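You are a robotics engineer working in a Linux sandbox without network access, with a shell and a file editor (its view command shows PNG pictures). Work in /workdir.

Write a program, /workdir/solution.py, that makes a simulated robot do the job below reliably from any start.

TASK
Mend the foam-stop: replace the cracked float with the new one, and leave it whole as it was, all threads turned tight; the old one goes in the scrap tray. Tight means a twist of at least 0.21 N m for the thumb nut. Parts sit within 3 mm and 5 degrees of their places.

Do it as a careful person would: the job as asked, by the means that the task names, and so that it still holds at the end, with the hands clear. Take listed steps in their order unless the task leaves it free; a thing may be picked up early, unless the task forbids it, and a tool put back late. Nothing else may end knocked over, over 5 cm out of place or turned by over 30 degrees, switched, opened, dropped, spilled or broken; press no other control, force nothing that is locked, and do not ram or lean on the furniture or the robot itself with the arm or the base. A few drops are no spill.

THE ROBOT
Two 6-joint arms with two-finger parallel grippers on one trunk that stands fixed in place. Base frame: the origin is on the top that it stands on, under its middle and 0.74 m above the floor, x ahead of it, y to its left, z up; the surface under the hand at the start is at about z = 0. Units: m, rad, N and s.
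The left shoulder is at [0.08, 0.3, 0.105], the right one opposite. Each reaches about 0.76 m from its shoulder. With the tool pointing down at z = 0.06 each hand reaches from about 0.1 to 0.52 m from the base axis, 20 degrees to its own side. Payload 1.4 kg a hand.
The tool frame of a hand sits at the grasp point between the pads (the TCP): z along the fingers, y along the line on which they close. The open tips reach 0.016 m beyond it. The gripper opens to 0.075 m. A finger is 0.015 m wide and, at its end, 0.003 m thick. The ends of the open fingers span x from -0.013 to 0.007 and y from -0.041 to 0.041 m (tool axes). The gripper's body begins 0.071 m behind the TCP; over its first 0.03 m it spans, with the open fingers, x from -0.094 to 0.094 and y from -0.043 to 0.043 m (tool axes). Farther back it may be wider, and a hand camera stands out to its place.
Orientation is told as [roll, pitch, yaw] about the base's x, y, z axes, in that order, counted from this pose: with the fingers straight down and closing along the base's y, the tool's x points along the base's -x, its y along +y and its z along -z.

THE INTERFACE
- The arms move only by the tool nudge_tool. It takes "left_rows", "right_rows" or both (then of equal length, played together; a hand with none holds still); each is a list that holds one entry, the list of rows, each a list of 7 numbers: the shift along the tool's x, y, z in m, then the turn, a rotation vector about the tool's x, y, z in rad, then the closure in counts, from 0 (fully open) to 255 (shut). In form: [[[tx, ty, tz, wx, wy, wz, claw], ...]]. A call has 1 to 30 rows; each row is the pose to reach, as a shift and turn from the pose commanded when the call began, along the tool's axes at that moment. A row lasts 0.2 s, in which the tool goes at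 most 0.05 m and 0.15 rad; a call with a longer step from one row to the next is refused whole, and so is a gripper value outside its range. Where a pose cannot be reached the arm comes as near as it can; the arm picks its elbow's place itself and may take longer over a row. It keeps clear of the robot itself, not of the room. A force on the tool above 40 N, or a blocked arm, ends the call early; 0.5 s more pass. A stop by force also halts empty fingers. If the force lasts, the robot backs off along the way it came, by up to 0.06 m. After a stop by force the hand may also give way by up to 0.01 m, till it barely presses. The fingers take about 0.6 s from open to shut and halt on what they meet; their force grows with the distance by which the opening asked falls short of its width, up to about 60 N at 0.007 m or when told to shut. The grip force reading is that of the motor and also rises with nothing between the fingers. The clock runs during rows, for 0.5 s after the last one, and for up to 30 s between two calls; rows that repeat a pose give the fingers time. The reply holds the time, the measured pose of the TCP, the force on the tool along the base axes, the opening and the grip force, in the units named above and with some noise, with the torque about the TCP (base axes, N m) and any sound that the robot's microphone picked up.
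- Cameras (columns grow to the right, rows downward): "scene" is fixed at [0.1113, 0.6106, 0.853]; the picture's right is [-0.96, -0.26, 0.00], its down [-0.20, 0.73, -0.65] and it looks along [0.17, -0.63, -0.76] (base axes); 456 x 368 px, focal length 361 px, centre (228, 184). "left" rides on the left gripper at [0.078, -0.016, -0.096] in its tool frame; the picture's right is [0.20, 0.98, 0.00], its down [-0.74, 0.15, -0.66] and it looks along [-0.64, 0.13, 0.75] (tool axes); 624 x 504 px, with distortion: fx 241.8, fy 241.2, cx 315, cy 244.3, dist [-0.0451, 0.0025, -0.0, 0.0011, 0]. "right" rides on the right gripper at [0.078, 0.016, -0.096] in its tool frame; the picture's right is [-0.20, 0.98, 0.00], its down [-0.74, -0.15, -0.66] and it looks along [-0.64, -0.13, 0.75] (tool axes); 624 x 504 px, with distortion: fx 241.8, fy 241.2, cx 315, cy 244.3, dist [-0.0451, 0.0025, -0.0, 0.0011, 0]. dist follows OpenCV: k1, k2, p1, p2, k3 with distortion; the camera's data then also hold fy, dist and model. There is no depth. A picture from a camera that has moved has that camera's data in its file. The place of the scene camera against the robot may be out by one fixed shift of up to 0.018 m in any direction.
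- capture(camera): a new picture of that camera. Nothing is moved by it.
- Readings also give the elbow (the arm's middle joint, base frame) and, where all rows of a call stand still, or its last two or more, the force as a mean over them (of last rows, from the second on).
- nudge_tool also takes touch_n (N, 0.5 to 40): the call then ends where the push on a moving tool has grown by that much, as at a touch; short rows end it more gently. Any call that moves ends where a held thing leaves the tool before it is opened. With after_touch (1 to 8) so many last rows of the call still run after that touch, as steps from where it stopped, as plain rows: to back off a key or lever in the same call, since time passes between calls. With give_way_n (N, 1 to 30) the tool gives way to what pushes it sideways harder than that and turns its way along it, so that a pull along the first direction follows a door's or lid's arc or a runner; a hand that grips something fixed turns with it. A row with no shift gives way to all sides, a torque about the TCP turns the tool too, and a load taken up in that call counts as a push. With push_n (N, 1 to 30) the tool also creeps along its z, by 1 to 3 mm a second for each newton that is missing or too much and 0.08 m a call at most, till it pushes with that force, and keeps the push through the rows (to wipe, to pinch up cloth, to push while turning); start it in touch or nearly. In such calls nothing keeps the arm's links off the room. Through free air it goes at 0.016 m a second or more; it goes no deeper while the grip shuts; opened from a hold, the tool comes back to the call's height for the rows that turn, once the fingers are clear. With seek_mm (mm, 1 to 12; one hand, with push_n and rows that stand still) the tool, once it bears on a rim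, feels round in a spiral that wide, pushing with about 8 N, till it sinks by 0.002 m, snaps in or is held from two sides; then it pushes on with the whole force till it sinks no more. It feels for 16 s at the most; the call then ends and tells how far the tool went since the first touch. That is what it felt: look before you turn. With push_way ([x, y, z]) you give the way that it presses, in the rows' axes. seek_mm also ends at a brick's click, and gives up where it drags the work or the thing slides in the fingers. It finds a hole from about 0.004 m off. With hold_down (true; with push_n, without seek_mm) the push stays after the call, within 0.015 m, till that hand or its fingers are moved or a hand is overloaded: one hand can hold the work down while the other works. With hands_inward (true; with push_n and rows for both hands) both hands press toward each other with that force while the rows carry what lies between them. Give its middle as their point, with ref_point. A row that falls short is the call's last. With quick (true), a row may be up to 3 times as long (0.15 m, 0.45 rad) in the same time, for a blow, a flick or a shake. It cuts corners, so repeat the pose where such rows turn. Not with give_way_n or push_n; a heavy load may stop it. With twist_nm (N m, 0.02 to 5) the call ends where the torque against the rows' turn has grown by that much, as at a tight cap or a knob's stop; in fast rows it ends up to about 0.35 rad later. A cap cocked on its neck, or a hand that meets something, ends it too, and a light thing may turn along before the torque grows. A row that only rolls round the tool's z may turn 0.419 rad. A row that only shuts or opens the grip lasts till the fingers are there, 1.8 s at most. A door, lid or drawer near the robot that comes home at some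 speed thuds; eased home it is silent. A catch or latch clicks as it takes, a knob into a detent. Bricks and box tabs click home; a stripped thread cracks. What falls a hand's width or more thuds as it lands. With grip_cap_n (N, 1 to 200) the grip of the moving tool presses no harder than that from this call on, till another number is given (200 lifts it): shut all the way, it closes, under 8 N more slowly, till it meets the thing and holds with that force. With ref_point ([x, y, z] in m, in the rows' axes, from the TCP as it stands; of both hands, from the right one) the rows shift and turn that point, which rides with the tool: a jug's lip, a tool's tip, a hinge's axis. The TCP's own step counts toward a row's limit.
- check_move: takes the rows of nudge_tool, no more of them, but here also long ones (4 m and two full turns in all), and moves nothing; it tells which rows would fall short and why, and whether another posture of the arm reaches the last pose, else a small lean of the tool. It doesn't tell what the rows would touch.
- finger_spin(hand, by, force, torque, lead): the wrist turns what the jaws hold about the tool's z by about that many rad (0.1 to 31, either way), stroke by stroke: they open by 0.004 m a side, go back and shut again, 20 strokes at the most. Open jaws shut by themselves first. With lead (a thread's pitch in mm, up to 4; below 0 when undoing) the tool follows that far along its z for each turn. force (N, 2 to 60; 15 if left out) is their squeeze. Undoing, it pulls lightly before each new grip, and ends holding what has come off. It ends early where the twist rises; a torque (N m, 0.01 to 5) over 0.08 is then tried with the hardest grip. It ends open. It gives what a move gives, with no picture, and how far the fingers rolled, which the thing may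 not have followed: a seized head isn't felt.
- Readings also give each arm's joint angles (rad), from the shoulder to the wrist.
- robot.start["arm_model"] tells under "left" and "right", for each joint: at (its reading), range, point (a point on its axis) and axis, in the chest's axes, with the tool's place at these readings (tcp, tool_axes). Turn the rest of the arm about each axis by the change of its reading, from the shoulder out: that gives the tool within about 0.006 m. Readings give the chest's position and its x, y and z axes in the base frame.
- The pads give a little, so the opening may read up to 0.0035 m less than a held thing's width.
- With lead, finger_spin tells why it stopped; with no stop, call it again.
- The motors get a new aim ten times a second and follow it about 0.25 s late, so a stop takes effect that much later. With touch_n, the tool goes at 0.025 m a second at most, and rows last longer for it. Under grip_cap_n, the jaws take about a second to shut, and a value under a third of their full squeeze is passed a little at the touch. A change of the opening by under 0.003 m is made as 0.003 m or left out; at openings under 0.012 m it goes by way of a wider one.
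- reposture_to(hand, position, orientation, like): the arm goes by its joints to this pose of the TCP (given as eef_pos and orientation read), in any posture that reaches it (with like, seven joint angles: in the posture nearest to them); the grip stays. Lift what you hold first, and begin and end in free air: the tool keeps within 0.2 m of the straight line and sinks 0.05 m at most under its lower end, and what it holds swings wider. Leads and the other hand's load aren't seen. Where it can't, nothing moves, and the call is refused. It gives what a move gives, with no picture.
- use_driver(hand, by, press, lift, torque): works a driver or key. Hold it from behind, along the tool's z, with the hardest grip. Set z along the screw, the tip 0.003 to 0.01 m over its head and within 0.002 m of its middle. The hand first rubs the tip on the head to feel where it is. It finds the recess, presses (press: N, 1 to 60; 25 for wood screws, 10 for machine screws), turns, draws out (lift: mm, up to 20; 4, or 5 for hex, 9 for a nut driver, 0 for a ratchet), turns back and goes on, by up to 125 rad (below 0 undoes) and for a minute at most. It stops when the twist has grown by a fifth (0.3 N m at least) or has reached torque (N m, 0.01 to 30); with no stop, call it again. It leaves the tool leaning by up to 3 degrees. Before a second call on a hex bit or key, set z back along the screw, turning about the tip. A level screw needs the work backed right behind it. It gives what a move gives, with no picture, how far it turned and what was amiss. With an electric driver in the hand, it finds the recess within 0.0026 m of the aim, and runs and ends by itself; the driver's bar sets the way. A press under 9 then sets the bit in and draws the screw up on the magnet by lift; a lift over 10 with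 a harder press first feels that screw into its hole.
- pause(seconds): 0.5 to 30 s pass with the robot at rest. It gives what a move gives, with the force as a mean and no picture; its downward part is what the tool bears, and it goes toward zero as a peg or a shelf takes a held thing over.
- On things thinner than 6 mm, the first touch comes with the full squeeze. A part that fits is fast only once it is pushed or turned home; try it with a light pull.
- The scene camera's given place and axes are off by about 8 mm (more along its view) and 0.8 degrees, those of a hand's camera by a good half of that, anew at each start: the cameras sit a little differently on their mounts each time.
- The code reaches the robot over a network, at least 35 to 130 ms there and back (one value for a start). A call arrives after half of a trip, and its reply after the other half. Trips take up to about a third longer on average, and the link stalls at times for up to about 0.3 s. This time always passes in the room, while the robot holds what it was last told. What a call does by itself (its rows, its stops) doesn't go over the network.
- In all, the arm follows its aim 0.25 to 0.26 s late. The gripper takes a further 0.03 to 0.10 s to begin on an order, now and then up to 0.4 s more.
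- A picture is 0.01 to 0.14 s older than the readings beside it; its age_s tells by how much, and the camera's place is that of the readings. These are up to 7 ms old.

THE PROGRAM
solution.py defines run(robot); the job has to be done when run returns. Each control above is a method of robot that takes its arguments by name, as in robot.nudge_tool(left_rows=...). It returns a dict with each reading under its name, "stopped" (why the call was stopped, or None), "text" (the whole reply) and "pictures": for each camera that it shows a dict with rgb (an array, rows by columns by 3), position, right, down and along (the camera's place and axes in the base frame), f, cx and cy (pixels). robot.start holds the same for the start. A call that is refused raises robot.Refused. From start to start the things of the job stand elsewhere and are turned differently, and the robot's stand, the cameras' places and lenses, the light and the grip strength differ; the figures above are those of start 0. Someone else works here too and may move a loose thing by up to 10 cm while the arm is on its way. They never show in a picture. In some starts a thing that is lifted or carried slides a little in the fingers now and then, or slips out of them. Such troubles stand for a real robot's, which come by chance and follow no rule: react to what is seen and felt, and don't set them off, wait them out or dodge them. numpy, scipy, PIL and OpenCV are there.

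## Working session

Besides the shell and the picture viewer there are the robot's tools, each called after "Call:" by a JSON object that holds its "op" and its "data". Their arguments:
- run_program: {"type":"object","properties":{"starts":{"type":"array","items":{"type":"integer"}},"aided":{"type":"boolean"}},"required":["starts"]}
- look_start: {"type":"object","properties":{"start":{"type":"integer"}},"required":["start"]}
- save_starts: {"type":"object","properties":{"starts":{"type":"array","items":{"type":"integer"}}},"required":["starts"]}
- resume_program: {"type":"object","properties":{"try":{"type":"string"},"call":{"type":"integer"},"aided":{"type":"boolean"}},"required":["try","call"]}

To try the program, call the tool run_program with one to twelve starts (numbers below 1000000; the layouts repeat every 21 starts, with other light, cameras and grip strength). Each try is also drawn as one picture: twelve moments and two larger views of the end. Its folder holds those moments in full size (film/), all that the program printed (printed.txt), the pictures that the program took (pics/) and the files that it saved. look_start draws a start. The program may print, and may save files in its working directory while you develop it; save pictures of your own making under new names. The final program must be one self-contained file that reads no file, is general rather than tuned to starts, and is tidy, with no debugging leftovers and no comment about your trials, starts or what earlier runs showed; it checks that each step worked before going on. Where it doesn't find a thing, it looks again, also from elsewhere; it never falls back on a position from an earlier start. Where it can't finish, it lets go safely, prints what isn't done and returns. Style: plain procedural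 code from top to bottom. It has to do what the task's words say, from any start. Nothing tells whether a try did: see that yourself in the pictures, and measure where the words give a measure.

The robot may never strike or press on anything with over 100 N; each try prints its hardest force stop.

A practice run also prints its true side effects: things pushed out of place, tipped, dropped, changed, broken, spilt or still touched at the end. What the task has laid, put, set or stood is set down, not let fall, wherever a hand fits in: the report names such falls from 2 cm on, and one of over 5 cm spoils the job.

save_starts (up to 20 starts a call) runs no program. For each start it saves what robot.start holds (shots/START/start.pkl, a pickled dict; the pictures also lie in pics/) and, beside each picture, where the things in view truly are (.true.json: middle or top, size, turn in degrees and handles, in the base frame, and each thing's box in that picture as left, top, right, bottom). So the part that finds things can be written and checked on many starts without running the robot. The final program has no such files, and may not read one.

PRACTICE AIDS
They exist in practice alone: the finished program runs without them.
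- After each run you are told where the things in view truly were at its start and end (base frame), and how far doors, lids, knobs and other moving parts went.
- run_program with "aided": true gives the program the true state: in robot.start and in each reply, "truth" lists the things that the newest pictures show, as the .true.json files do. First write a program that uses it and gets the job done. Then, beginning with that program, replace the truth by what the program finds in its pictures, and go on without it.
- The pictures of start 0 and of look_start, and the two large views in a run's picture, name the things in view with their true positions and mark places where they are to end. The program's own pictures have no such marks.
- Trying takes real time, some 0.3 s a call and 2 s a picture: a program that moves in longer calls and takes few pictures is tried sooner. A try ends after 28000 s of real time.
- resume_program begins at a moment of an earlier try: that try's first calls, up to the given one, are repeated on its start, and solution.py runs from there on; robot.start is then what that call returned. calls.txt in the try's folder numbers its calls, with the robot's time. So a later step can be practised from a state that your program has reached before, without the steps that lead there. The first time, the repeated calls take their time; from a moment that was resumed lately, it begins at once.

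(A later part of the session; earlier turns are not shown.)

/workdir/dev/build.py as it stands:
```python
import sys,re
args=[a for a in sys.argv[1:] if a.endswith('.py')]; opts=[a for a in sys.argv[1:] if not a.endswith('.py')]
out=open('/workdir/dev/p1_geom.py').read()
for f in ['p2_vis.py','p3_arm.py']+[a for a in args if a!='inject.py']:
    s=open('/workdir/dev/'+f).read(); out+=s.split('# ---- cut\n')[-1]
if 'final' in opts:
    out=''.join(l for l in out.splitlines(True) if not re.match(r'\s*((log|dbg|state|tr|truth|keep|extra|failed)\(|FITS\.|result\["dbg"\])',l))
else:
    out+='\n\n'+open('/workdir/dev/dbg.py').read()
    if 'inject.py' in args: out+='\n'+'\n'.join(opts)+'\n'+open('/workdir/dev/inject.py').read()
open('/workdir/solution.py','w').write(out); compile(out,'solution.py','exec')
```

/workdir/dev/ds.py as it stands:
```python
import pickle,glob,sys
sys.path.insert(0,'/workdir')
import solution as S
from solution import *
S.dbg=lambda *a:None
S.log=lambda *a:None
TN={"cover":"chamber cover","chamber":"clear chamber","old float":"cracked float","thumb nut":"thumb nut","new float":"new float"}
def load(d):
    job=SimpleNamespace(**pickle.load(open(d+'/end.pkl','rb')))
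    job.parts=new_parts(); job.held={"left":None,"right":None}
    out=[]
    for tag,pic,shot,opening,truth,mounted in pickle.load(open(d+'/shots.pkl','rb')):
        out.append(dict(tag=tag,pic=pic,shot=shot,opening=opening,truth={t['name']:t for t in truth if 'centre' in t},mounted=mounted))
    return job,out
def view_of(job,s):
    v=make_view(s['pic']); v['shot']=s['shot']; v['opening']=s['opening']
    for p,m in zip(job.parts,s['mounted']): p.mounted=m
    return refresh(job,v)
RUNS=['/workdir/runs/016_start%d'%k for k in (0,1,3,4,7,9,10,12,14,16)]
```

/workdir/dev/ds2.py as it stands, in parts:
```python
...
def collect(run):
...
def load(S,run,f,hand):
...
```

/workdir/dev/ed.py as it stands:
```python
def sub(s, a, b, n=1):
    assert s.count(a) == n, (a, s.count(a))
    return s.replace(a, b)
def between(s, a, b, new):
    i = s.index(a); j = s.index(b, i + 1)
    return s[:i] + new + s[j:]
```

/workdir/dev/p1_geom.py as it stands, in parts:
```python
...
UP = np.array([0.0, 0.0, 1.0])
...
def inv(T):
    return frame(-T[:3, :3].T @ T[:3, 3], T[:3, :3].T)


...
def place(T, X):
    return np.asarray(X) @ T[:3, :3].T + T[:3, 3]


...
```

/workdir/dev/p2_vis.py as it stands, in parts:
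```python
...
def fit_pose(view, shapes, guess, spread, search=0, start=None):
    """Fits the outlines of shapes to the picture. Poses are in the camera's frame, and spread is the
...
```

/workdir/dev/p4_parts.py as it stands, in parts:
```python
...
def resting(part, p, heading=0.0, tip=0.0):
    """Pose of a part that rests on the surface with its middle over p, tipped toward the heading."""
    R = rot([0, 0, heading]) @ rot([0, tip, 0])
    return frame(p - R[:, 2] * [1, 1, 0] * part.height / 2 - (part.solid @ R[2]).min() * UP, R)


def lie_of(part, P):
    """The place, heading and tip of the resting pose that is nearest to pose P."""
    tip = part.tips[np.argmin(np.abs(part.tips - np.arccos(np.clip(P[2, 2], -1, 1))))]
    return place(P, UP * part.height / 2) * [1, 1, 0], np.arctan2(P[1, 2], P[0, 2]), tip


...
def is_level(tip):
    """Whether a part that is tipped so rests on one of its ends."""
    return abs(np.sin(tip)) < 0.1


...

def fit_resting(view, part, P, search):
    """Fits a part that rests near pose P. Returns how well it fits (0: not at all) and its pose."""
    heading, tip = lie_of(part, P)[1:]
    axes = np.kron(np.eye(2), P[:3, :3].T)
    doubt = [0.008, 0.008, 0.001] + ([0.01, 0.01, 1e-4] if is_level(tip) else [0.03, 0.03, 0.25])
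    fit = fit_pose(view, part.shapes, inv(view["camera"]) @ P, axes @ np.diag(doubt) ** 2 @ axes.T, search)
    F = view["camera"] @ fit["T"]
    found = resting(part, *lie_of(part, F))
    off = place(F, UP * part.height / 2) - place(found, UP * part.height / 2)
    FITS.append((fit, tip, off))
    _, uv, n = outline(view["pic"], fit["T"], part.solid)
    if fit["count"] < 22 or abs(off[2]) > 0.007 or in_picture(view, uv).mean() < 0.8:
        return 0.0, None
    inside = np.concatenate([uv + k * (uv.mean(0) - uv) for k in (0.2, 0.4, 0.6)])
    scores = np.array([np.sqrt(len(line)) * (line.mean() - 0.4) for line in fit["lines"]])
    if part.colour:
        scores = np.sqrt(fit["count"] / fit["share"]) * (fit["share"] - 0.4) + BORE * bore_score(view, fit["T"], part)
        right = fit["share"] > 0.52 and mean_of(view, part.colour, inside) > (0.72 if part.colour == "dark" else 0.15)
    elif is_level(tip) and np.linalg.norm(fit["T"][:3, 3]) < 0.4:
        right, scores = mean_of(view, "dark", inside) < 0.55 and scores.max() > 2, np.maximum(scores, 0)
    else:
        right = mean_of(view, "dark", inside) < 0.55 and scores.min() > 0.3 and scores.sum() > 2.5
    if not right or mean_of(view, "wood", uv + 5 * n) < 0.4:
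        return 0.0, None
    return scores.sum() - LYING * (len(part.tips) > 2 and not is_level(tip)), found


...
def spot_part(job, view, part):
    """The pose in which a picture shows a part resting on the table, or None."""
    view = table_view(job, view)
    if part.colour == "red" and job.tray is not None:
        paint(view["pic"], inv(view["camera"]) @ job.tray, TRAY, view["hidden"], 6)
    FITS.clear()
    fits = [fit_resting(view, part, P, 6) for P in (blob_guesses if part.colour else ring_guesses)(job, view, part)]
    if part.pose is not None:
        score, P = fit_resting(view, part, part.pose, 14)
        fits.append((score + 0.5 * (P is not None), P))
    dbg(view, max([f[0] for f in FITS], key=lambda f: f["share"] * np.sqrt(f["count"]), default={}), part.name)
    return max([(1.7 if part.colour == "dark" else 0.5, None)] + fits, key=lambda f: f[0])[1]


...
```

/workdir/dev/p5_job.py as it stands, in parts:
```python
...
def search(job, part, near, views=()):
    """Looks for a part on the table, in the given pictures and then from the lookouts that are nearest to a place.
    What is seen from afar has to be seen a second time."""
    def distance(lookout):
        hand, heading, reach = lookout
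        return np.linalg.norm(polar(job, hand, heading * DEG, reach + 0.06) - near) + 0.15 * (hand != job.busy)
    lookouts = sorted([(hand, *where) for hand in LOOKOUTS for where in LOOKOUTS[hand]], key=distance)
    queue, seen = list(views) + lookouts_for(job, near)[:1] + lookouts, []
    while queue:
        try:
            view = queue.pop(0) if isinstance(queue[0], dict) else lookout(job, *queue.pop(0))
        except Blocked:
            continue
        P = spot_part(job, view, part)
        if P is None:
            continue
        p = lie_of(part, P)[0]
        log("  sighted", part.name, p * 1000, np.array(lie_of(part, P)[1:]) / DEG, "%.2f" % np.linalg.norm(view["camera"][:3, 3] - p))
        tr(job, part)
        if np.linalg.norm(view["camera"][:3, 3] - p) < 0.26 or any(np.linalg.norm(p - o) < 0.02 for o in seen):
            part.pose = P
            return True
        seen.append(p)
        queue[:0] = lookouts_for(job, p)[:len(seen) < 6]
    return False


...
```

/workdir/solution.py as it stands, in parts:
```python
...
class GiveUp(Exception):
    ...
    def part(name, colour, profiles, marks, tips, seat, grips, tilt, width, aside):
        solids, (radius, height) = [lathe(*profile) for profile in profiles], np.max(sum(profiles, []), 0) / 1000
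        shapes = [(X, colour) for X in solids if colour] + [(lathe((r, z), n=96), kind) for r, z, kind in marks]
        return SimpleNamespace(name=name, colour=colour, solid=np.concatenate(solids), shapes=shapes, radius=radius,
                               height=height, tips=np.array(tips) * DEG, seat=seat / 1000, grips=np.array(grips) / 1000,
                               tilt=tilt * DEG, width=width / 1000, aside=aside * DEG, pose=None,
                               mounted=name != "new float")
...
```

```bash
cd /workdir/dev; cat > t8.py <<'E'
import sys,glob
S={}; exec(open('/workdir/solution.py').read().split('# practice only')[0],S)
S['dbg']=S['log']=lambda *a:None
from ds2 import *
name=sys.argv[1]
for f in sys.argv[2:]:
    f='../runs/'+f; run=f.split('/pics')[0]; row=[r for r in collect(run) if r[1]==f][0]
    job,v=load(S,run,f,row[2]); part=[p for p in job.parts if p.name==name][0]
    P=S['spot_part'](job,v,part); print(f,'true',row[4:],len(S['FITS']))
    tv=S['table_view'](job,v); u=S['pixels_of'](v,row[4][None])[0]
    if not S['FITS']:
        for level in (.3,.55,.8):
            for h,a in S['blobs'](tv,part.colour,70,level):
                if S['cv2'].pointPolygonTest(h.astype(np.float32),tuple(u),False)>0: print('   blob',level,a,S['seen_area'](v,S['resting'](part,row[4]*[1,1,0]),part.solid))
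    seen=set()
    for fit,tip,off in sorted(S['FITS'],key=lambda f:-f[0]['share']):
        if tip in seen or fit['count']<10: continue
        seen.add(tip); _,uv,n=S['outline'](v['pic'],fit['T'],part.solid); ins=np.concatenate([uv+k*(uv.mean(0)-uv) for k in (.2,.4,.6)])
        print('   tip %.0f sh %.2f n %d dz %.1f col %.2f wood %.2f bore %.2f'%(np.degrees(tip),fit['share'],fit['count'],off[2]*1000,S['mean_of'](tv,part.colour,ins),S['mean_of'](tv,'wood',uv+5*n),S['bore_score'](tv,fit['T'],part)))
E
OMP_NUM_THREADS=1 python3 t8.py "thumb nut" 022_start3/pics/373_right.png 022_start6/pics/328_right.png 022_start6/pics/342_right.png 024_start10/pics/{133,307,321,372,416}_right.png 024_start13/pics/300_right.png;  OMP_NUM_THREADS=1 python3 t1.py "thumb nut" >/dev/null; tail -5 t1.py
```

```text
../runs/022_start3/pics/373_right.png true (array([ 0.2 , -0.52,  0.01]), -57.0, 90.0) 24
   tip 90 sh 0.97 n 36 dz -0.1 col 0.97 wood 1.00 bore 0.00
   tip 52 sh 0.43 n 19 dz -0.0 col 0.86 wood 1.00 bore -0.05
   tip 180 sh 0.40 n 20 dz -0.0 col 0.80 wood 1.00 bore -0.04
   tip 0 sh 0.37 n 19 dz -0.0 col 0.78 wood 1.00 bore 0.00
../runs/022_start6/pics/328_right.png true (array([ 0.39, -0.31,  0.02]), 81.0, 90.0) 40
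   tip 90 sh 0.65 n 46 dz -0.2 col 1.00 wood 0.64 bore -0.22
   tip 52 sh 0.62 n 48 dz -0.4 col 1.00 wood 0.64 bore 0.12
   tip 0 sh 0.43 n 25 dz 0.1 col 1.00 wood 0.53 bore -0.18
   tip 180 sh 0.43 n 15 dz -0.2 col 0.54 wood 0.29 bore 0.00
../runs/022_start6/pics/342_right.png true (array([ 0.2 , -0.51,  0.01]), 123.0, 90.0) 40
   tip 90 sh 0.73 n 11 dz 0.2 col 0.82 wood 0.64 bore 0.00
   tip 0 sh 0.57 n 36 dz -0.2 col 1.00 wood 0.77 bore 0.28
   tip 52 sh 0.37 n 23 dz 0.5 col 1.00 wood 0.69 bore 0.28
   tip 180 sh 0.30 n 18 dz 0.3 col 1.00 wood 0.65 bore -0.12
../runs/024_start10/pics/133_right.png true (array([ 0.41, -0.25,  0.02]), -90.0, 90.0) 56
   tip 0 sh 0.69 n 18 dz 0.0 col 1.00 wood 0.00 bore -0.06
   tip 90 sh 0.67 n 16 dz 0.0 col 1.00 wood 0.00 bore -0.06
   tip 52 sh 0.58 n 15 dz 0.0 col 1.00 wood 0.00 bore -0.13
   tip 180 sh 0.56 n 20 dz 0.0 col 0.97 wood 0.80 bore -0.01
../runs/024_start10/pics/307_right.png true (array([ 0.41, -0.25,  0.02]), -90.0, 90.0) 16
   tip 90 sh 0.55 n 12 dz -1.1 col 0.70 wood 0.24 bore 0.00
../runs/024_start10/pics/321_right.png true (array([ 0.2 , -0.52,  0.02]), -58.0, 90.0) 16
   tip 52 sh 0.46 n 37 dz -0.5 col 1.00 wood 0.59 bore -0.11
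   tip 90 sh 0.40 n 34 dz 0.6 col 1.00 wood 0.70 bore -0.09
   tip 0 sh 0.33 n 25 dz 0.4 col 1.00 wood 0.58 bore -0.11
   tip 180 sh 0.22 n 16 dz 0.9 col 1.00 wood 0.53 bore -0.19
../runs/024_start10/pics/372_right.png true (array([ 0.19, -0.46,  0.01]), -16.0, 180.0) 16
   tip 180 sh 0.51 n 43 dz -0.3 col 1.00 wood 0.94 bore 0.21
   tip 52 sh 0.29 n 29 dz 0.2 col 0.88 wood 1.00 bore -0.16
   tip 90 sh 0.28 n 30 dz -0.4 col 0.89 wood 1.00 bore 0.01
   tip 0 sh 0.23 n 20 dz 0.2 col 0.99 wood 0.93 bore -0.10
../runs/024_start10/pics/416_right.png true (array([ 0.21, -0.52,  0.01]), -99.0, 0.0) 24
   tip 0 sh 0.57 n 43 dz -1.2 col 1.00 wood 0.81 bore 0.00
   tip 180 sh 0.35 n 16 dz 1.1 col 0.31 wood 0.41 bore 0.00
   tip 90 sh 0.29 n 29 dz -1.0 col 0.87 wood 0.89 bore 0.00
   tip 52 sh 0.24 n 21 dz 0.0 col 0.93 wood 0.87 bore 0.28
../runs/024_start13/pics/300_right.png true (array([ 0.14, -0.52,  0.01]), 49.0, 180.0) 40
   tip 0 sh 0.75 n 55 dz -1.2 col 0.93 wood 1.00 bore -0.00
   tip 180 sh 0.73 n 44 dz 0.3 col 0.93 wood 1.00 bore 0.28
   tip 90 sh 0.62 n 41 dz -0.5 col 0.93 wood 1.00 bore 0.04
   tip 52 sh 0.49 n 33 dz -0.4 col 0.93 wood 1.00 bore 0.28
T=[r[5] for r in sorted(R,key=lambda r:r[0],reverse=True) if r[5]]
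if len(T)>32: T=T[:16]+T[16::max(1,(len(T)-16)//16)][:16]
W=Image.new('RGB',(240*8,240*max(1,(len(T)+7)//8)))
for k,im in enumerate(T): W.paste(im,(k%8*240,k//8*240))
W.save('/tmp/%s.png'%name.replace(' ','_'))
```

```bash
cd /workdir/dev; python3 - <<'E'
from ed import *
s = open('p4_parts.py').read()
s = between(s, '''    heading, tip = lie_of(part, P)[1:]
    axes''', '''    off = place(F, UP''', '''    tip = lie_of(part, P)[2]
    doubt = [0.008, 0.008, 0.001] + ([0.01, 0.01, 1e-4] if is_level(tip) else [0.03, 0.03, 0.25])
    for reach in (search, 0):
        axes = np.kron(np.eye(2), P[:3, :3].T)
        fit = fit_pose(view, part.shapes, inv(view["camera"]) @ P, axes @ np.diag(doubt) ** 2 @ axes.T, reach)
        F = view["camera"] @ fit["T"]
        P = resting(part, *lie_of(part, F))
        if fit["share"] < 0.25 or is_level(tip):
            break
''')
s = sub(s, "place(found, UP * part.height / 2)", "place(P, UP * part.height / 2)")
s = sub(s, "not is_level(tip)), found", "not is_level(tip)), P")
s = sub(s, "    fits = [fit_resting(view, part, P, 6) for P in (blob_guesses if part.colour else ring_guesses)(job, view, part)]",
 """    guesses = (blob_guesses if part.colour else ring_guesses)(job, view, part)
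    fits = [fit_resting(view, part, P, 6 if far_from(view, P[:3, 3]) > 0.22 else 10) for P in guesses]""")
s = sub(s, "def fit_resting(", '''def far_from(view, p):
    return np.linalg.norm(view["camera"][:3, 3] - p)


def fit_resting(''')
open('p4_parts.py', 'w').write(s)
s = open('p5_job.py').read()
s = sub(s, 'if np.linalg.norm(view["camera"][:3, 3] - p) < 0.26', 'if far_from(view, p) < 0.26')
open('p5_job.py', 'w').write(s)
E
python3 build.py p4_parts.py p5_job.py; export OMP_NUM_THREADS=1; (for n in "thumb nut" cover "new float" "old float" chamber; do python3 t1.py "$n" | head -1; done) ; for n in "thumb nut" cover "new float" chamber; do python3 t6.py "$n"; done; python3 mont.py /tmp/v.png 1 0.8 /tmp/thumb_nut.png /tmp/cover.png
```

```text
thumb nut {('near', 'ok'): 48, ('out', 'none'): 105, ('out', 'ok'): 38, ('near', 'tip'): 2, ('out', 'tip'): 1} time 2.4057552814483643
cover {('near', 'ok'): 47, ('out', 'none'): 105, ('out', 'ok'): 33, ('out', 'FALSE'): 1, ('out', 'miss'): 4, ('near', 'tip'): 3, ('out', 'tip'): 1} time 0.3184201717376709
old float {('near', 'ok'): 30, ('out', 'ok'): 64, ('out', 'none'): 78, ('out', 'miss'): 2, ('near', 'miss'): 2} time 0.47045087814331055
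chamber {('out', 'none'): 118, ('near', 'ok'): 21, ('out', 'ok'): 20, ('near', 'miss'): 9, ('out', 'miss'): 5, ('out', 'FALSE'): 1} time 1.921839952468872
022_start3/pics/281_left.png 0.47 true 90.0 got 52 err 6
022_start3/pics/373_right.png 0.27 MISSED 90.0
022_start6/pics/116_right.png 0.38 true 90.0 got 52 err 7
022_start6/pics/328_right.png 0.16 true 90.0 got 52 err 4
022_start6/pics/342_right.png 0.16 true 90.0 got 0 err 2
024_start10/pics/133_right.png 0.32 MISSED 90.0
024_start10/pics/307_right.png 0.15 MISSED 90.0
024_start10/pics/321_right.png 0.15 MISSED 90.0
024_start10/pics/372_right.png 0.15 MISSED 180.0
024_start10/pics/416_right.png 0.15 MISSED 0.0
024_start5/pics/306_right.png 0.31 true 90.0 got 90 err 11
thumb nut 90 views 11 bad; err [4.64 6.71]
cover 47 views 0 bad; err [3.19 7.27]
021_start4/pics/021_right.png 0.33 MISSED 0.0
022_start5/pics/022_right.png 0.29 MISSED 0.0
022_start7/pics/048_right.png 0.32 MISSED 0.0
022_start7/pics/241_right.png 0.32 MISSED 0.0
022_start7/pics/256_left.png 0.69 MISSED 0.0
022_start7/pics/287_right.png 0.32 MISSED 0.0
022_start7/pics/302_left.png 0.69 MISSED 0.0
022_start7/pics/332_right.png 0.32 MISSED 0.0
022_start7/pics/347_left.png 0.69 MISSED 0.0
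022_start7/pics/376_right.png 0.32 MISSED 0.0
022_start7/pics/385_left.png 0.72 MISSED 0.0
022_start7/pics/400_left.png 0.69 MISSED 0.0
new float 56 views 12 bad; err [2.83 5.89]
021_start4/pics/158_right.png 0.17 MISSED 0.0
021_start4/pics/205_right.png 0.18 MISSED 0.0
022_start6/pics/226_right.png 0.17 MISSED 90.0
024_start12/pics/230_right.png 0.28 true 90.0 got 90 err 603
024_start14/pics/209_right.png 0.26 MISSED 0.0
024_start8/pics/232_right.png 0.15 MISSED 0.0
chamber 50 views 6 bad; err [2.95 5.02]multiprocessing.pool.RemoteTraceback: 
"""
Traceback (most recent call last):
  File "/workdir/dev/t1.py", line 11, in one
    t0=time.time(); P=spot_part(job,v,part); dt=time.time()-t0
                      ~~~~~~~~~^^^^^^^^^^^^
  File "/workdir/solution.py", line 874, in spot_part
    if part.colour == "red" and job.tray is not None:
                                ^^^^^^^^
AttributeError: 'types.SimpleNamespace' object has no attribute 'tray'
"""

The above exception was the direct cause of the following exception:

Traceback (most recent call last):
  File "/workdir/dev/t1.py", line 35, in <module>
    with mp.Pool(2) as p: R=sum(p.map(one,RUNS),[])
                                ~~~~~^^^^^^^^^^
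AttributeError: 'types.SimpleNamespace' object has no attribute 'tray'
```

View /tmp/v.png

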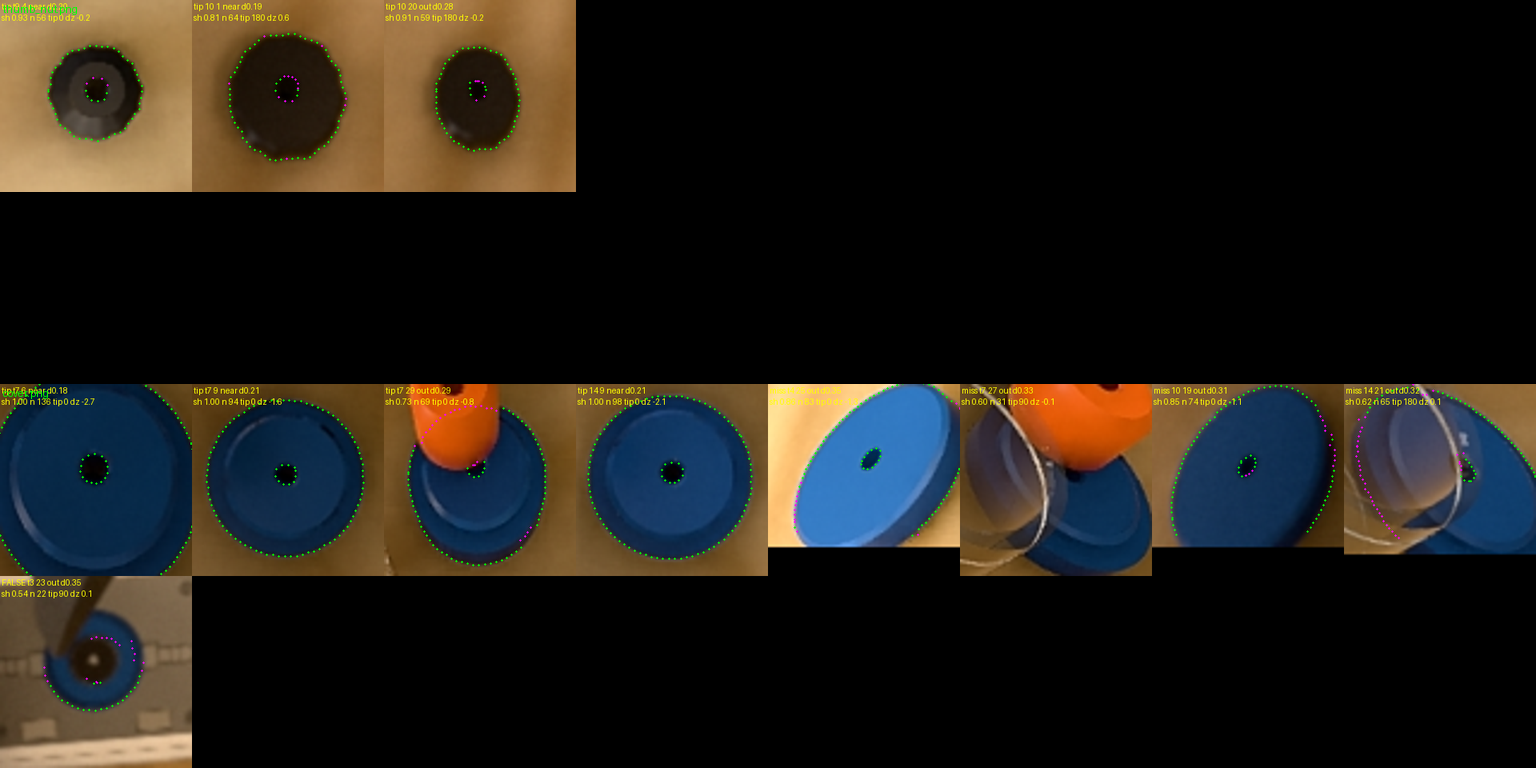

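```bash
cd /workdir/dev; ls; wc -l p*.py
```

```text
build.py
c1.py
crop.py
dbg.py
ds.py
ds2.py
e1.py
e10.py
e2.py
e3.py
e4.py
e5.py
e6.py
e7.py
e8.py
e9.py
ed.py
fitm.py
g1.py
g2.py
g3.py
g4.py
g5.py
g6.py
g7.py
h1.py
h2.py
h3.py
inject.py
k1.py
k2.py
k3.py
k4.py
kin.py
m1.py
m2.py
m3.py
mont.py
off.pkl
old
p1_geom.py
p2_vis.py
p3_arm.py
p4_parts.py
p5_job.py
sfm.py
show.sh
t1.py
t2.py
t3.py
t4.py
t5.py
t6.py
t7.py
t8.py
vm.py
w1.py
w2.py
  109 p1_geom.py
  219 p2_vis.py
  299 p3_arm.py
  289 p4_parts.py
  821 p5_job.py
 1737 total
```

```bash
cd /workdir/dev; cat p1_geom.py p2_vis.py
```

```text
from contextlib import suppress
from itertools import permutations, product
from types import SimpleNamespace

import cv2
import numpy as np

JOINTS = [0, 1, 3, 4, 5, 6]
DOWN = np.diag([-1.0, 1.0, -1.0])
UP = np.array([0.0, 0.0, 1.0])
DEG = np.pi / 180


def rot(w):
    return cv2.Rodrigues(np.asarray(w, float).reshape(3, 1))[0]


def rotvec(R):
    v = np.array([R[2, 1] - R[1, 2], R[0, 2] - R[2, 0], R[1, 0] - R[0, 1]]) / 2
    s, c = np.linalg.norm(v), (np.trace(R) - 1) / 2
    if s < 1e-6:
        return v if c > 0 else cv2.Rodrigues(np.ascontiguousarray(R))[0].ravel()
    return v / s * np.arctan2(s, c)


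def frame(p=(0, 0, 0), R=None):
    T = np.eye(4)
    T[:3, 3] = p
    if R is not None:
        T[:3, :3] = R
    return T


def inv(T):
    return frame(-T[:3, :3].T @ T[:3, 3], T[:3, :3].T)


def step(d):
    return frame(d[:3], rot(d[3:]))


def gap(A, B):
    """Shift and turn from pose A to pose B, along A's axes."""
    D = inv(A) @ B
    return np.r_[D[:3, 3], rotvec(D[:3, :3])]


def place(T, X):
    return np.asarray(X) @ T[:3, :3].T + T[:3, 3]


def unit(v):
    return v / np.linalg.norm(v)


def aim(p, heading, tilt, roll=0.0):
    """Tool pose at p with the fingers leaning from straight down by tilt toward heading."""
    return frame(p, rot([0, 0, heading]) @ rot([0, -tilt, 0]) @ DOWN @ rot([0, 0, roll]))


def chain(model, chest, q):
    """Tool pose, joint points and joint axes for six joint angles."""
    T, points, axes = frame(chest), [], []
    for j, angle in zip(JOINTS, q):
        a, p = unit(np.array(model["axis"][j])), np.array(model["point"][j])
        points.append(place(T, p))
        axes.append(T[:3, :3] @ a)
        R = rot(a * (angle - model["at"][j]))
        T = T @ frame(p - R @ p, R)
    u, _, vt = np.linalg.svd(np.array(model["tool_axes"]).T)
    return T @ frame(model["tcp"], u @ vt), np.array(points), np.array(axes)


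def read_pose(reply, hand):
    roll, pitch, yaw = reply[hand + "_orientation"]
    return frame(reply[hand + "_eef_pos"], rot([0, 0, yaw]) @ rot([0, pitch, 0]) @ rot([roll, 0, 0]) @ DOWN)


def camera_pose(pic):
    u, _, vt = np.linalg.svd(np.array([pic["right"], pic["down"], pic["along"]]).T)
    return frame(pic["position"], u @ vt)


def to_pixels(pic, P):
    """Pixels of points given in the camera's frame."""
    z = np.maximum(P[..., 2], 1e-3)
    x, y = P[..., 0] / z, P[..., 1] / z
    k1, k2, p1, p2, k3 = pic.get("dist", np.zeros(5))
    r2 = np.minimum(x * x + y * y, 4.0)
    k = 1 + r2 * (k1 + r2 * (k2 + r2 * k3))
    u = x * k + 2 * p1 * x * y + p2 * (r2 + 2 * x * x)
    v = y * k + p1 * (r2 + 2 * y * y) + 2 * p2 * x * y
    return np.stack([pic["f"] * u + pic["cx"], pic.get("fy", pic["f"]) * v + pic["cy"]], -1)


def to_rays(pic, uv):
    K = np.array([[pic["f"], 0, pic["cx"]], [0, pic.get("fy", pic["f"]), pic["cy"]], [0, 0, 1.0]])
    xy = cv2.undistortPoints(np.array(uv, float).reshape(-1, 1, 2), K, np.array(pic.get("dist", np.zeros(5)), float))
    return np.c_[xy[:, 0], np.ones(len(xy))]


def lathe(*profile, n=48):
    """Corner points of a solid of revolution; the profile is (radius, height) in mm."""
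    a = np.arange(n) * 2 * np.pi / n
    return np.concatenate([np.c_[r * np.cos(a), r * np.sin(a), np.full(n, z)] for r, z in profile]) / 1000


def box(x, y, z):
    return np.array([[a, b, c] for a in x for b in y for c in z]) / 1000
from p1_geom import *
# ---- cut


def make_view(pic):
    """A picture with its colour maps; each map is high on one kind of surface."""
    rgb = pic["rgb"].astype(np.float32)
    soft = cv2.GaussianBlur(rgb, (0, 0), 0.8)
    r, g, b = soft[..., 0], soft[..., 1], soft[..., 2]
    cool = (b - r) / (b + r + 12)
    red = (r - g) / (r + g + 12)
    light = np.log(soft.max(2) + 12)
    warm = np.log((r + 8) / (g + 8))
    yellow = np.log((g + 8) / (b + 8)) - 2 * warm
    wood = (warm > 0.15) & (warm < 0.5) & (np.abs(yellow) < 0.4) & (r > 65)
    lit = r > 65
    if wood.any():
        warm, yellow = warm - np.median(warm[wood]), yellow - np.median(yellow[wood])
        lit |= r > 0.42 * np.median(r[wood])
    maps = {
        "blue": np.clip((cool - 0.02) / 0.3, 0, 1),
        "steel": np.clip((cool + 0.5) / 0.4, 0, 1) * np.clip((0.3 - cool) / 0.1, 0, 1),
        "red": np.clip((red - 0.22) / 0.16, 0, 1),
        "ochre": np.clip(yellow / 0.55, 0, 1) * (warm > -0.05) * (warm < 0.3) * (r > 40),
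        "dark": np.clip((5.0 - light) / 1.0, 0, 1),
        "wood": (((warm > -0.11) & (np.abs(yellow) < 0.5) | (red > 0.3)) & lit).astype(np.float32),
        "tan": np.log((r + 8) / (b + 8)),
        "bore": -1.5 * light,
        "light": light,
        "white": 2.5 * np.log(cv2.GaussianBlur(rgb[..., 2], (0, 0), 1.0) + 20),
    }
    return {"pic": pic, "rgb": cv2.GaussianBlur(rgb, (0, 0), 0.6), "maps": maps}


def sample(image, uv):
    uv = uv.astype(np.float32)
    return cv2.remap(image, uv[..., 0], uv[..., 1], cv2.INTER_LINEAR, borderMode=cv2.BORDER_REPLICATE)


def outline(pic, T, X, spacing=2.5):
    """Points of a convex solid along its outline in the picture, their pixels and outward normals."""
    P = place(T, X)
    if P[:, 2].min() < 0.01:
        return np.zeros((0, 3)), np.zeros((0, 2)), np.zeros((0, 2))
    xy = P[:, :2] / P[:, 2:] * pic["f"]
    a = cv2.convexHull(xy.astype(np.float32), returnPoints=False).ravel()
    b = np.roll(a, -1)
    length = np.linalg.norm(xy[b] - xy[a], axis=1) + 1e-9
    ends = np.cumsum(length)
    s = np.arange(0.5, ends[-1], max(spacing, ends[-1] / 400))
    k = np.searchsorted(ends, s)
    share = 1 - (ends[k] - s) / length[k]
    za, zb = P[a[k], 2], P[b[k], 2]
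    share = share * za / (share * za + (1 - share) * zb)
    along = X[b[k]] - X[a[k]]
    points = X[a[k]] + along * share[:, None]
    uv = to_pixels(pic, place(T, points))
    t = to_pixels(pic, place(T, points + along * 0.01)) - uv
    normals = np.c_[t[:, 1], -t[:, 0]] / (np.linalg.norm(t, axis=1)[:, None] + 1e-12)
    return points, uv, normals


def near_half(pic, T, X):
    """Points on the near side of a ring, their pixels and normals."""
    eye = inv(T)[:2, 3] - X[:, :2]
    near = (X[:, :2] * eye).sum(1) > 0.25 * np.linalg.norm(X[:, :2], axis=1) * np.linalg.norm(eye, axis=1)
    uv = to_pixels(pic, place(T, X))
    t = np.roll(uv, -1, 0) - np.roll(uv, 1, 0)
    normals = np.c_[t[:, 1], -t[:, 0]] / (np.linalg.norm(t, axis=1)[:, None] + 1e-12)
    return X[near], uv[near], normals[near]


def paint(pic, T, X, mask, grow=0):
    """Marks the pixels that a convex solid covers."""
    P = place(T, X)
    P[:, 2] = np.maximum(P[:, 2], 0.011)
    uv = outline(pic, np.eye(4), P, 4)[1]
    if len(uv) > 2:
        poly = np.round(np.clip(uv, -3000, 3000) * 8).astype(np.int32)
        cv2.fillPoly(mask, [poly], 1, shift=3)
        if grow:
            cv2.polylines(mask, [poly], True, 1, 2 * grow + 1, shift=3)
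    return mask


def facing_eye(T, X):
    """How squarely the end face that bears this circle is turned to the camera, from -1 to 1."""
    return unit(inv(T)[:3, 3] - X.mean(0))[2] * np.sign(X[0, 2] - 0.001)


def visible_edges(view, T, shapes):
    """Outline points of the shapes; each solid is hidden by the view's cover, by the later ones and by those of its
    own colour. A bore is a circle on an end face, and white is a painted ring."""
    pic, cover, found = view["pic"], view["hidden"].copy(), []
    for k, (X, colour) in reversed(list(enumerate(shapes))):
        solid = colour not in ("white", "bore")
        if colour and (solid or colour == "white" or facing_eye(T, X) > 0.1):
            points, uv, normals = (near_half if colour == "white" else outline)(pic, T, X)
            hidden = cover
            for Y in [Y for Y, other in shapes[:k] if solid and other == colour]:
                hidden = paint(pic, T, Y, hidden.copy(), 1)
            ok = in_sight({"hidden": hidden}, uv)
            if ok.any():
                found.append((colour, points[ok], uv[ok], normals[ok]))
        if solid:
            paint(pic, T, X, cover, 2)
    return found


def contrast(view, colour, uv, n):
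    """How much the picture looks like that edge, or like a white line, at these pixels."""
    m = view["maps"][colour]
    inner, outer = sample(m, uv - 3 * n), sample(m, uv + 3 * n)
    if colour == "white":
        return np.clip(sample(m, uv) - np.maximum(inner, outer), -0.1, 0.6)
    return np.clip(inner - outer, -1, 1)


def best_shift(view, T, shapes, reach):
    """The shift in pixels at which the outlines lie best on edges of their colours, and its score."""
    grid = np.arange(-reach, reach + 1, 2.0)
    shifts = np.stack(np.meshgrid(grid, grid), -1).reshape(-1, 1, 2)
    score = np.zeros(len(shifts))
    for colour, _, uv, n in visible_edges(view, T, shapes):
        score += contrast(view, colour, shifts + uv, n).mean(1) * np.sqrt(len(uv))
    return shifts[np.argmax(score), 0], score.max()


def find_edges(view, colour, uv, normals, reach):
    """For each point, the distance along its normal to the edge of that colour, and how clear it is."""
    s = np.arange(-reach - 3, reach + 3.01, 0.5)
    line = uv[:, None] + s[None, :, None] * normals[:, None]
    rgb, m = sample(view["rgb"], line), sample(view["maps"][colour], line)
    if colour == "white":
        before, here, after = m[:, 5:-7], m[:, 6:-6], m[:, 7:-5]
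        strength = np.clip(here - np.maximum(m[:, :-12], m[:, 12:]), 0, 1)
    else:
        slope = np.linalg.norm(rgb[:, 2:] - rgb[:, :-2], axis=2)
        before, here, after = slope[:, 4:-6], slope[:, 5:-5], slope[:, 6:-4]
        strength = np.clip(m[:, 2:-10] - m[:, 10:-2], 0, 1) * here / (here + (2 if colour == "bore" else 6))
    s = s[6:-6]
    score = ((here >= before) & (here > after)) * strength * np.exp(-0.7 * (s / reach) ** 2)
    i, k = np.arange(len(uv)), np.argmax(score, 1)
    a, b, c = before[i, k], here[i, k], after[i, k]
    return s[k] + 0.25 * np.clip((a - c) / (a - 2 * b + c - 1e-6), -1, 1), np.clip(score[i, k] / 0.3 - 0.2, 0, 1)


def fit_pose(view, shapes, guess, spread, search=0, start=None):
    """Fits the outlines of shapes to the picture. Poses are in the camera's frame, and spread is the
    doubt about the guess along its own axes (six deviations or a covariance)."""
    pic = view["pic"]
    spread = np.asarray(spread, float)
    prior = np.diag(spread ** -2.0) if spread.ndim == 1 else np.linalg.inv(spread)
    T = guess.copy() if start is None else start.copy()
    shift = best_shift(view, T, shapes, search)[0] if search else None
    result = {"T": T, "info": np.zeros((6, 6)), "pull": np.zeros(6), "share": 0.0, "count": 0, "lines": []}
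    for reach in ([0] if search else []) + [7, 5, 4, 3, 2.5, 2.5]:
        edges = visible_edges(view, T, shapes)
        if sum(len(e[1]) for e in edges) < 12:
            return result
        X, uv, n = (np.concatenate([e[k] for e in edges]) for k in (1, 2, 3))
        if reach:
            offset, clear = np.concatenate([find_edges(view, e[0], e[2], e[3], reach) for e in edges], 1)
        else:
            offset, clear = n @ shift, np.full(len(n), 0.2)
        J = np.stack([((to_pixels(pic, place(T @ step(d), X)) - uv) * n).sum(1) for d in np.eye(6) * 1e-5], 1) / 1e-5
        d, home = np.zeros(6), gap(T, guess)
        for _ in range(5):
            miss = offset - J @ d
            w = clear / (1 + (miss / (0.15 * reach ** 1.5 if reach else 20)) ** 2) ** 1.5
            info = J.T @ (J * w[:, None])
            d = np.linalg.solve(info + prior, J.T @ (w * offset) + prior @ home)
        T = T @ step(d)
    miss = offset - J @ d
    good = (np.abs(miss) < 1.0) & (clear > 0.2)
    lines = np.split(good, np.cumsum([len(e[1]) for e in edges])[:-1])[::-1]
    result.update(T=T, info=info, pull=J.T @ (w * miss), share=good.mean(), count=int(good.sum()), lines=lines)
    result["dbg"] = (uv + n * offset[:, None], good, miss, X)
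    return result


def blobs(view, colour, least, level=0.55):
    """Outlines and areas of the patches of one colour, the largest first."""
    mask = ((view["maps"][colour] > level) & (view["hidden"] == 0)).astype(np.uint8)
    mask = cv2.morphologyEx(mask, cv2.MORPH_OPEN, np.ones((3, 3), np.uint8))
    hulls = [cv2.convexHull(c) for c in cv2.findContours(mask, cv2.RETR_EXTERNAL, cv2.CHAIN_APPROX_SIMPLE)[0]]
    found = [(h[:, 0].astype(float), cv2.contourArea(h)) for h in hulls]
    return sorted((b for b in found if b[1] >= least), key=lambda b: -b[1])


def middle(hull):
    m = cv2.moments(hull.astype(np.float32))
    return np.array([m["m10"], m["m01"]]) / m["m00"]


def at_height(view, uv, z):
    """Where the rays through these pixels reach height z; rays that never do end far away."""
    eye, rays = view["camera"][:3, 3], to_rays(view["pic"], uv) @ view["camera"][:3, :3].T
    return eye + rays * ((eye[2] - z) / np.maximum(-rays[:, 2], 1e-3))[:, None]


def pixels_of(view, P):
    return to_pixels(view["pic"], place(inv(view["camera"]), P))


def seen_area(view, T, X):
    uv = outline(view["pic"], inv(view["camera"]) @ T, X, 4)[1]
    return cv2.contourArea(uv.astype(np.float32)) if len(uv) > 2 else 0.0


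def in_picture(view, uv):
    h, w = view["hidden"].shape
    return (uv[..., 0] > 4) & (uv[..., 0] < w - 5) & (uv[..., 1] > 4) & (uv[..., 1] < h - 5)


def in_sight(view, uv):
    h, w = view["hidden"].shape
    u, v = np.clip(uv[..., 0] + 0.5, 0, w - 1).astype(int), np.clip(uv[..., 1] + 0.5, 0, h - 1).astype(int)
    return in_picture(view, uv) & (view["hidden"][v, u] == 0)
```

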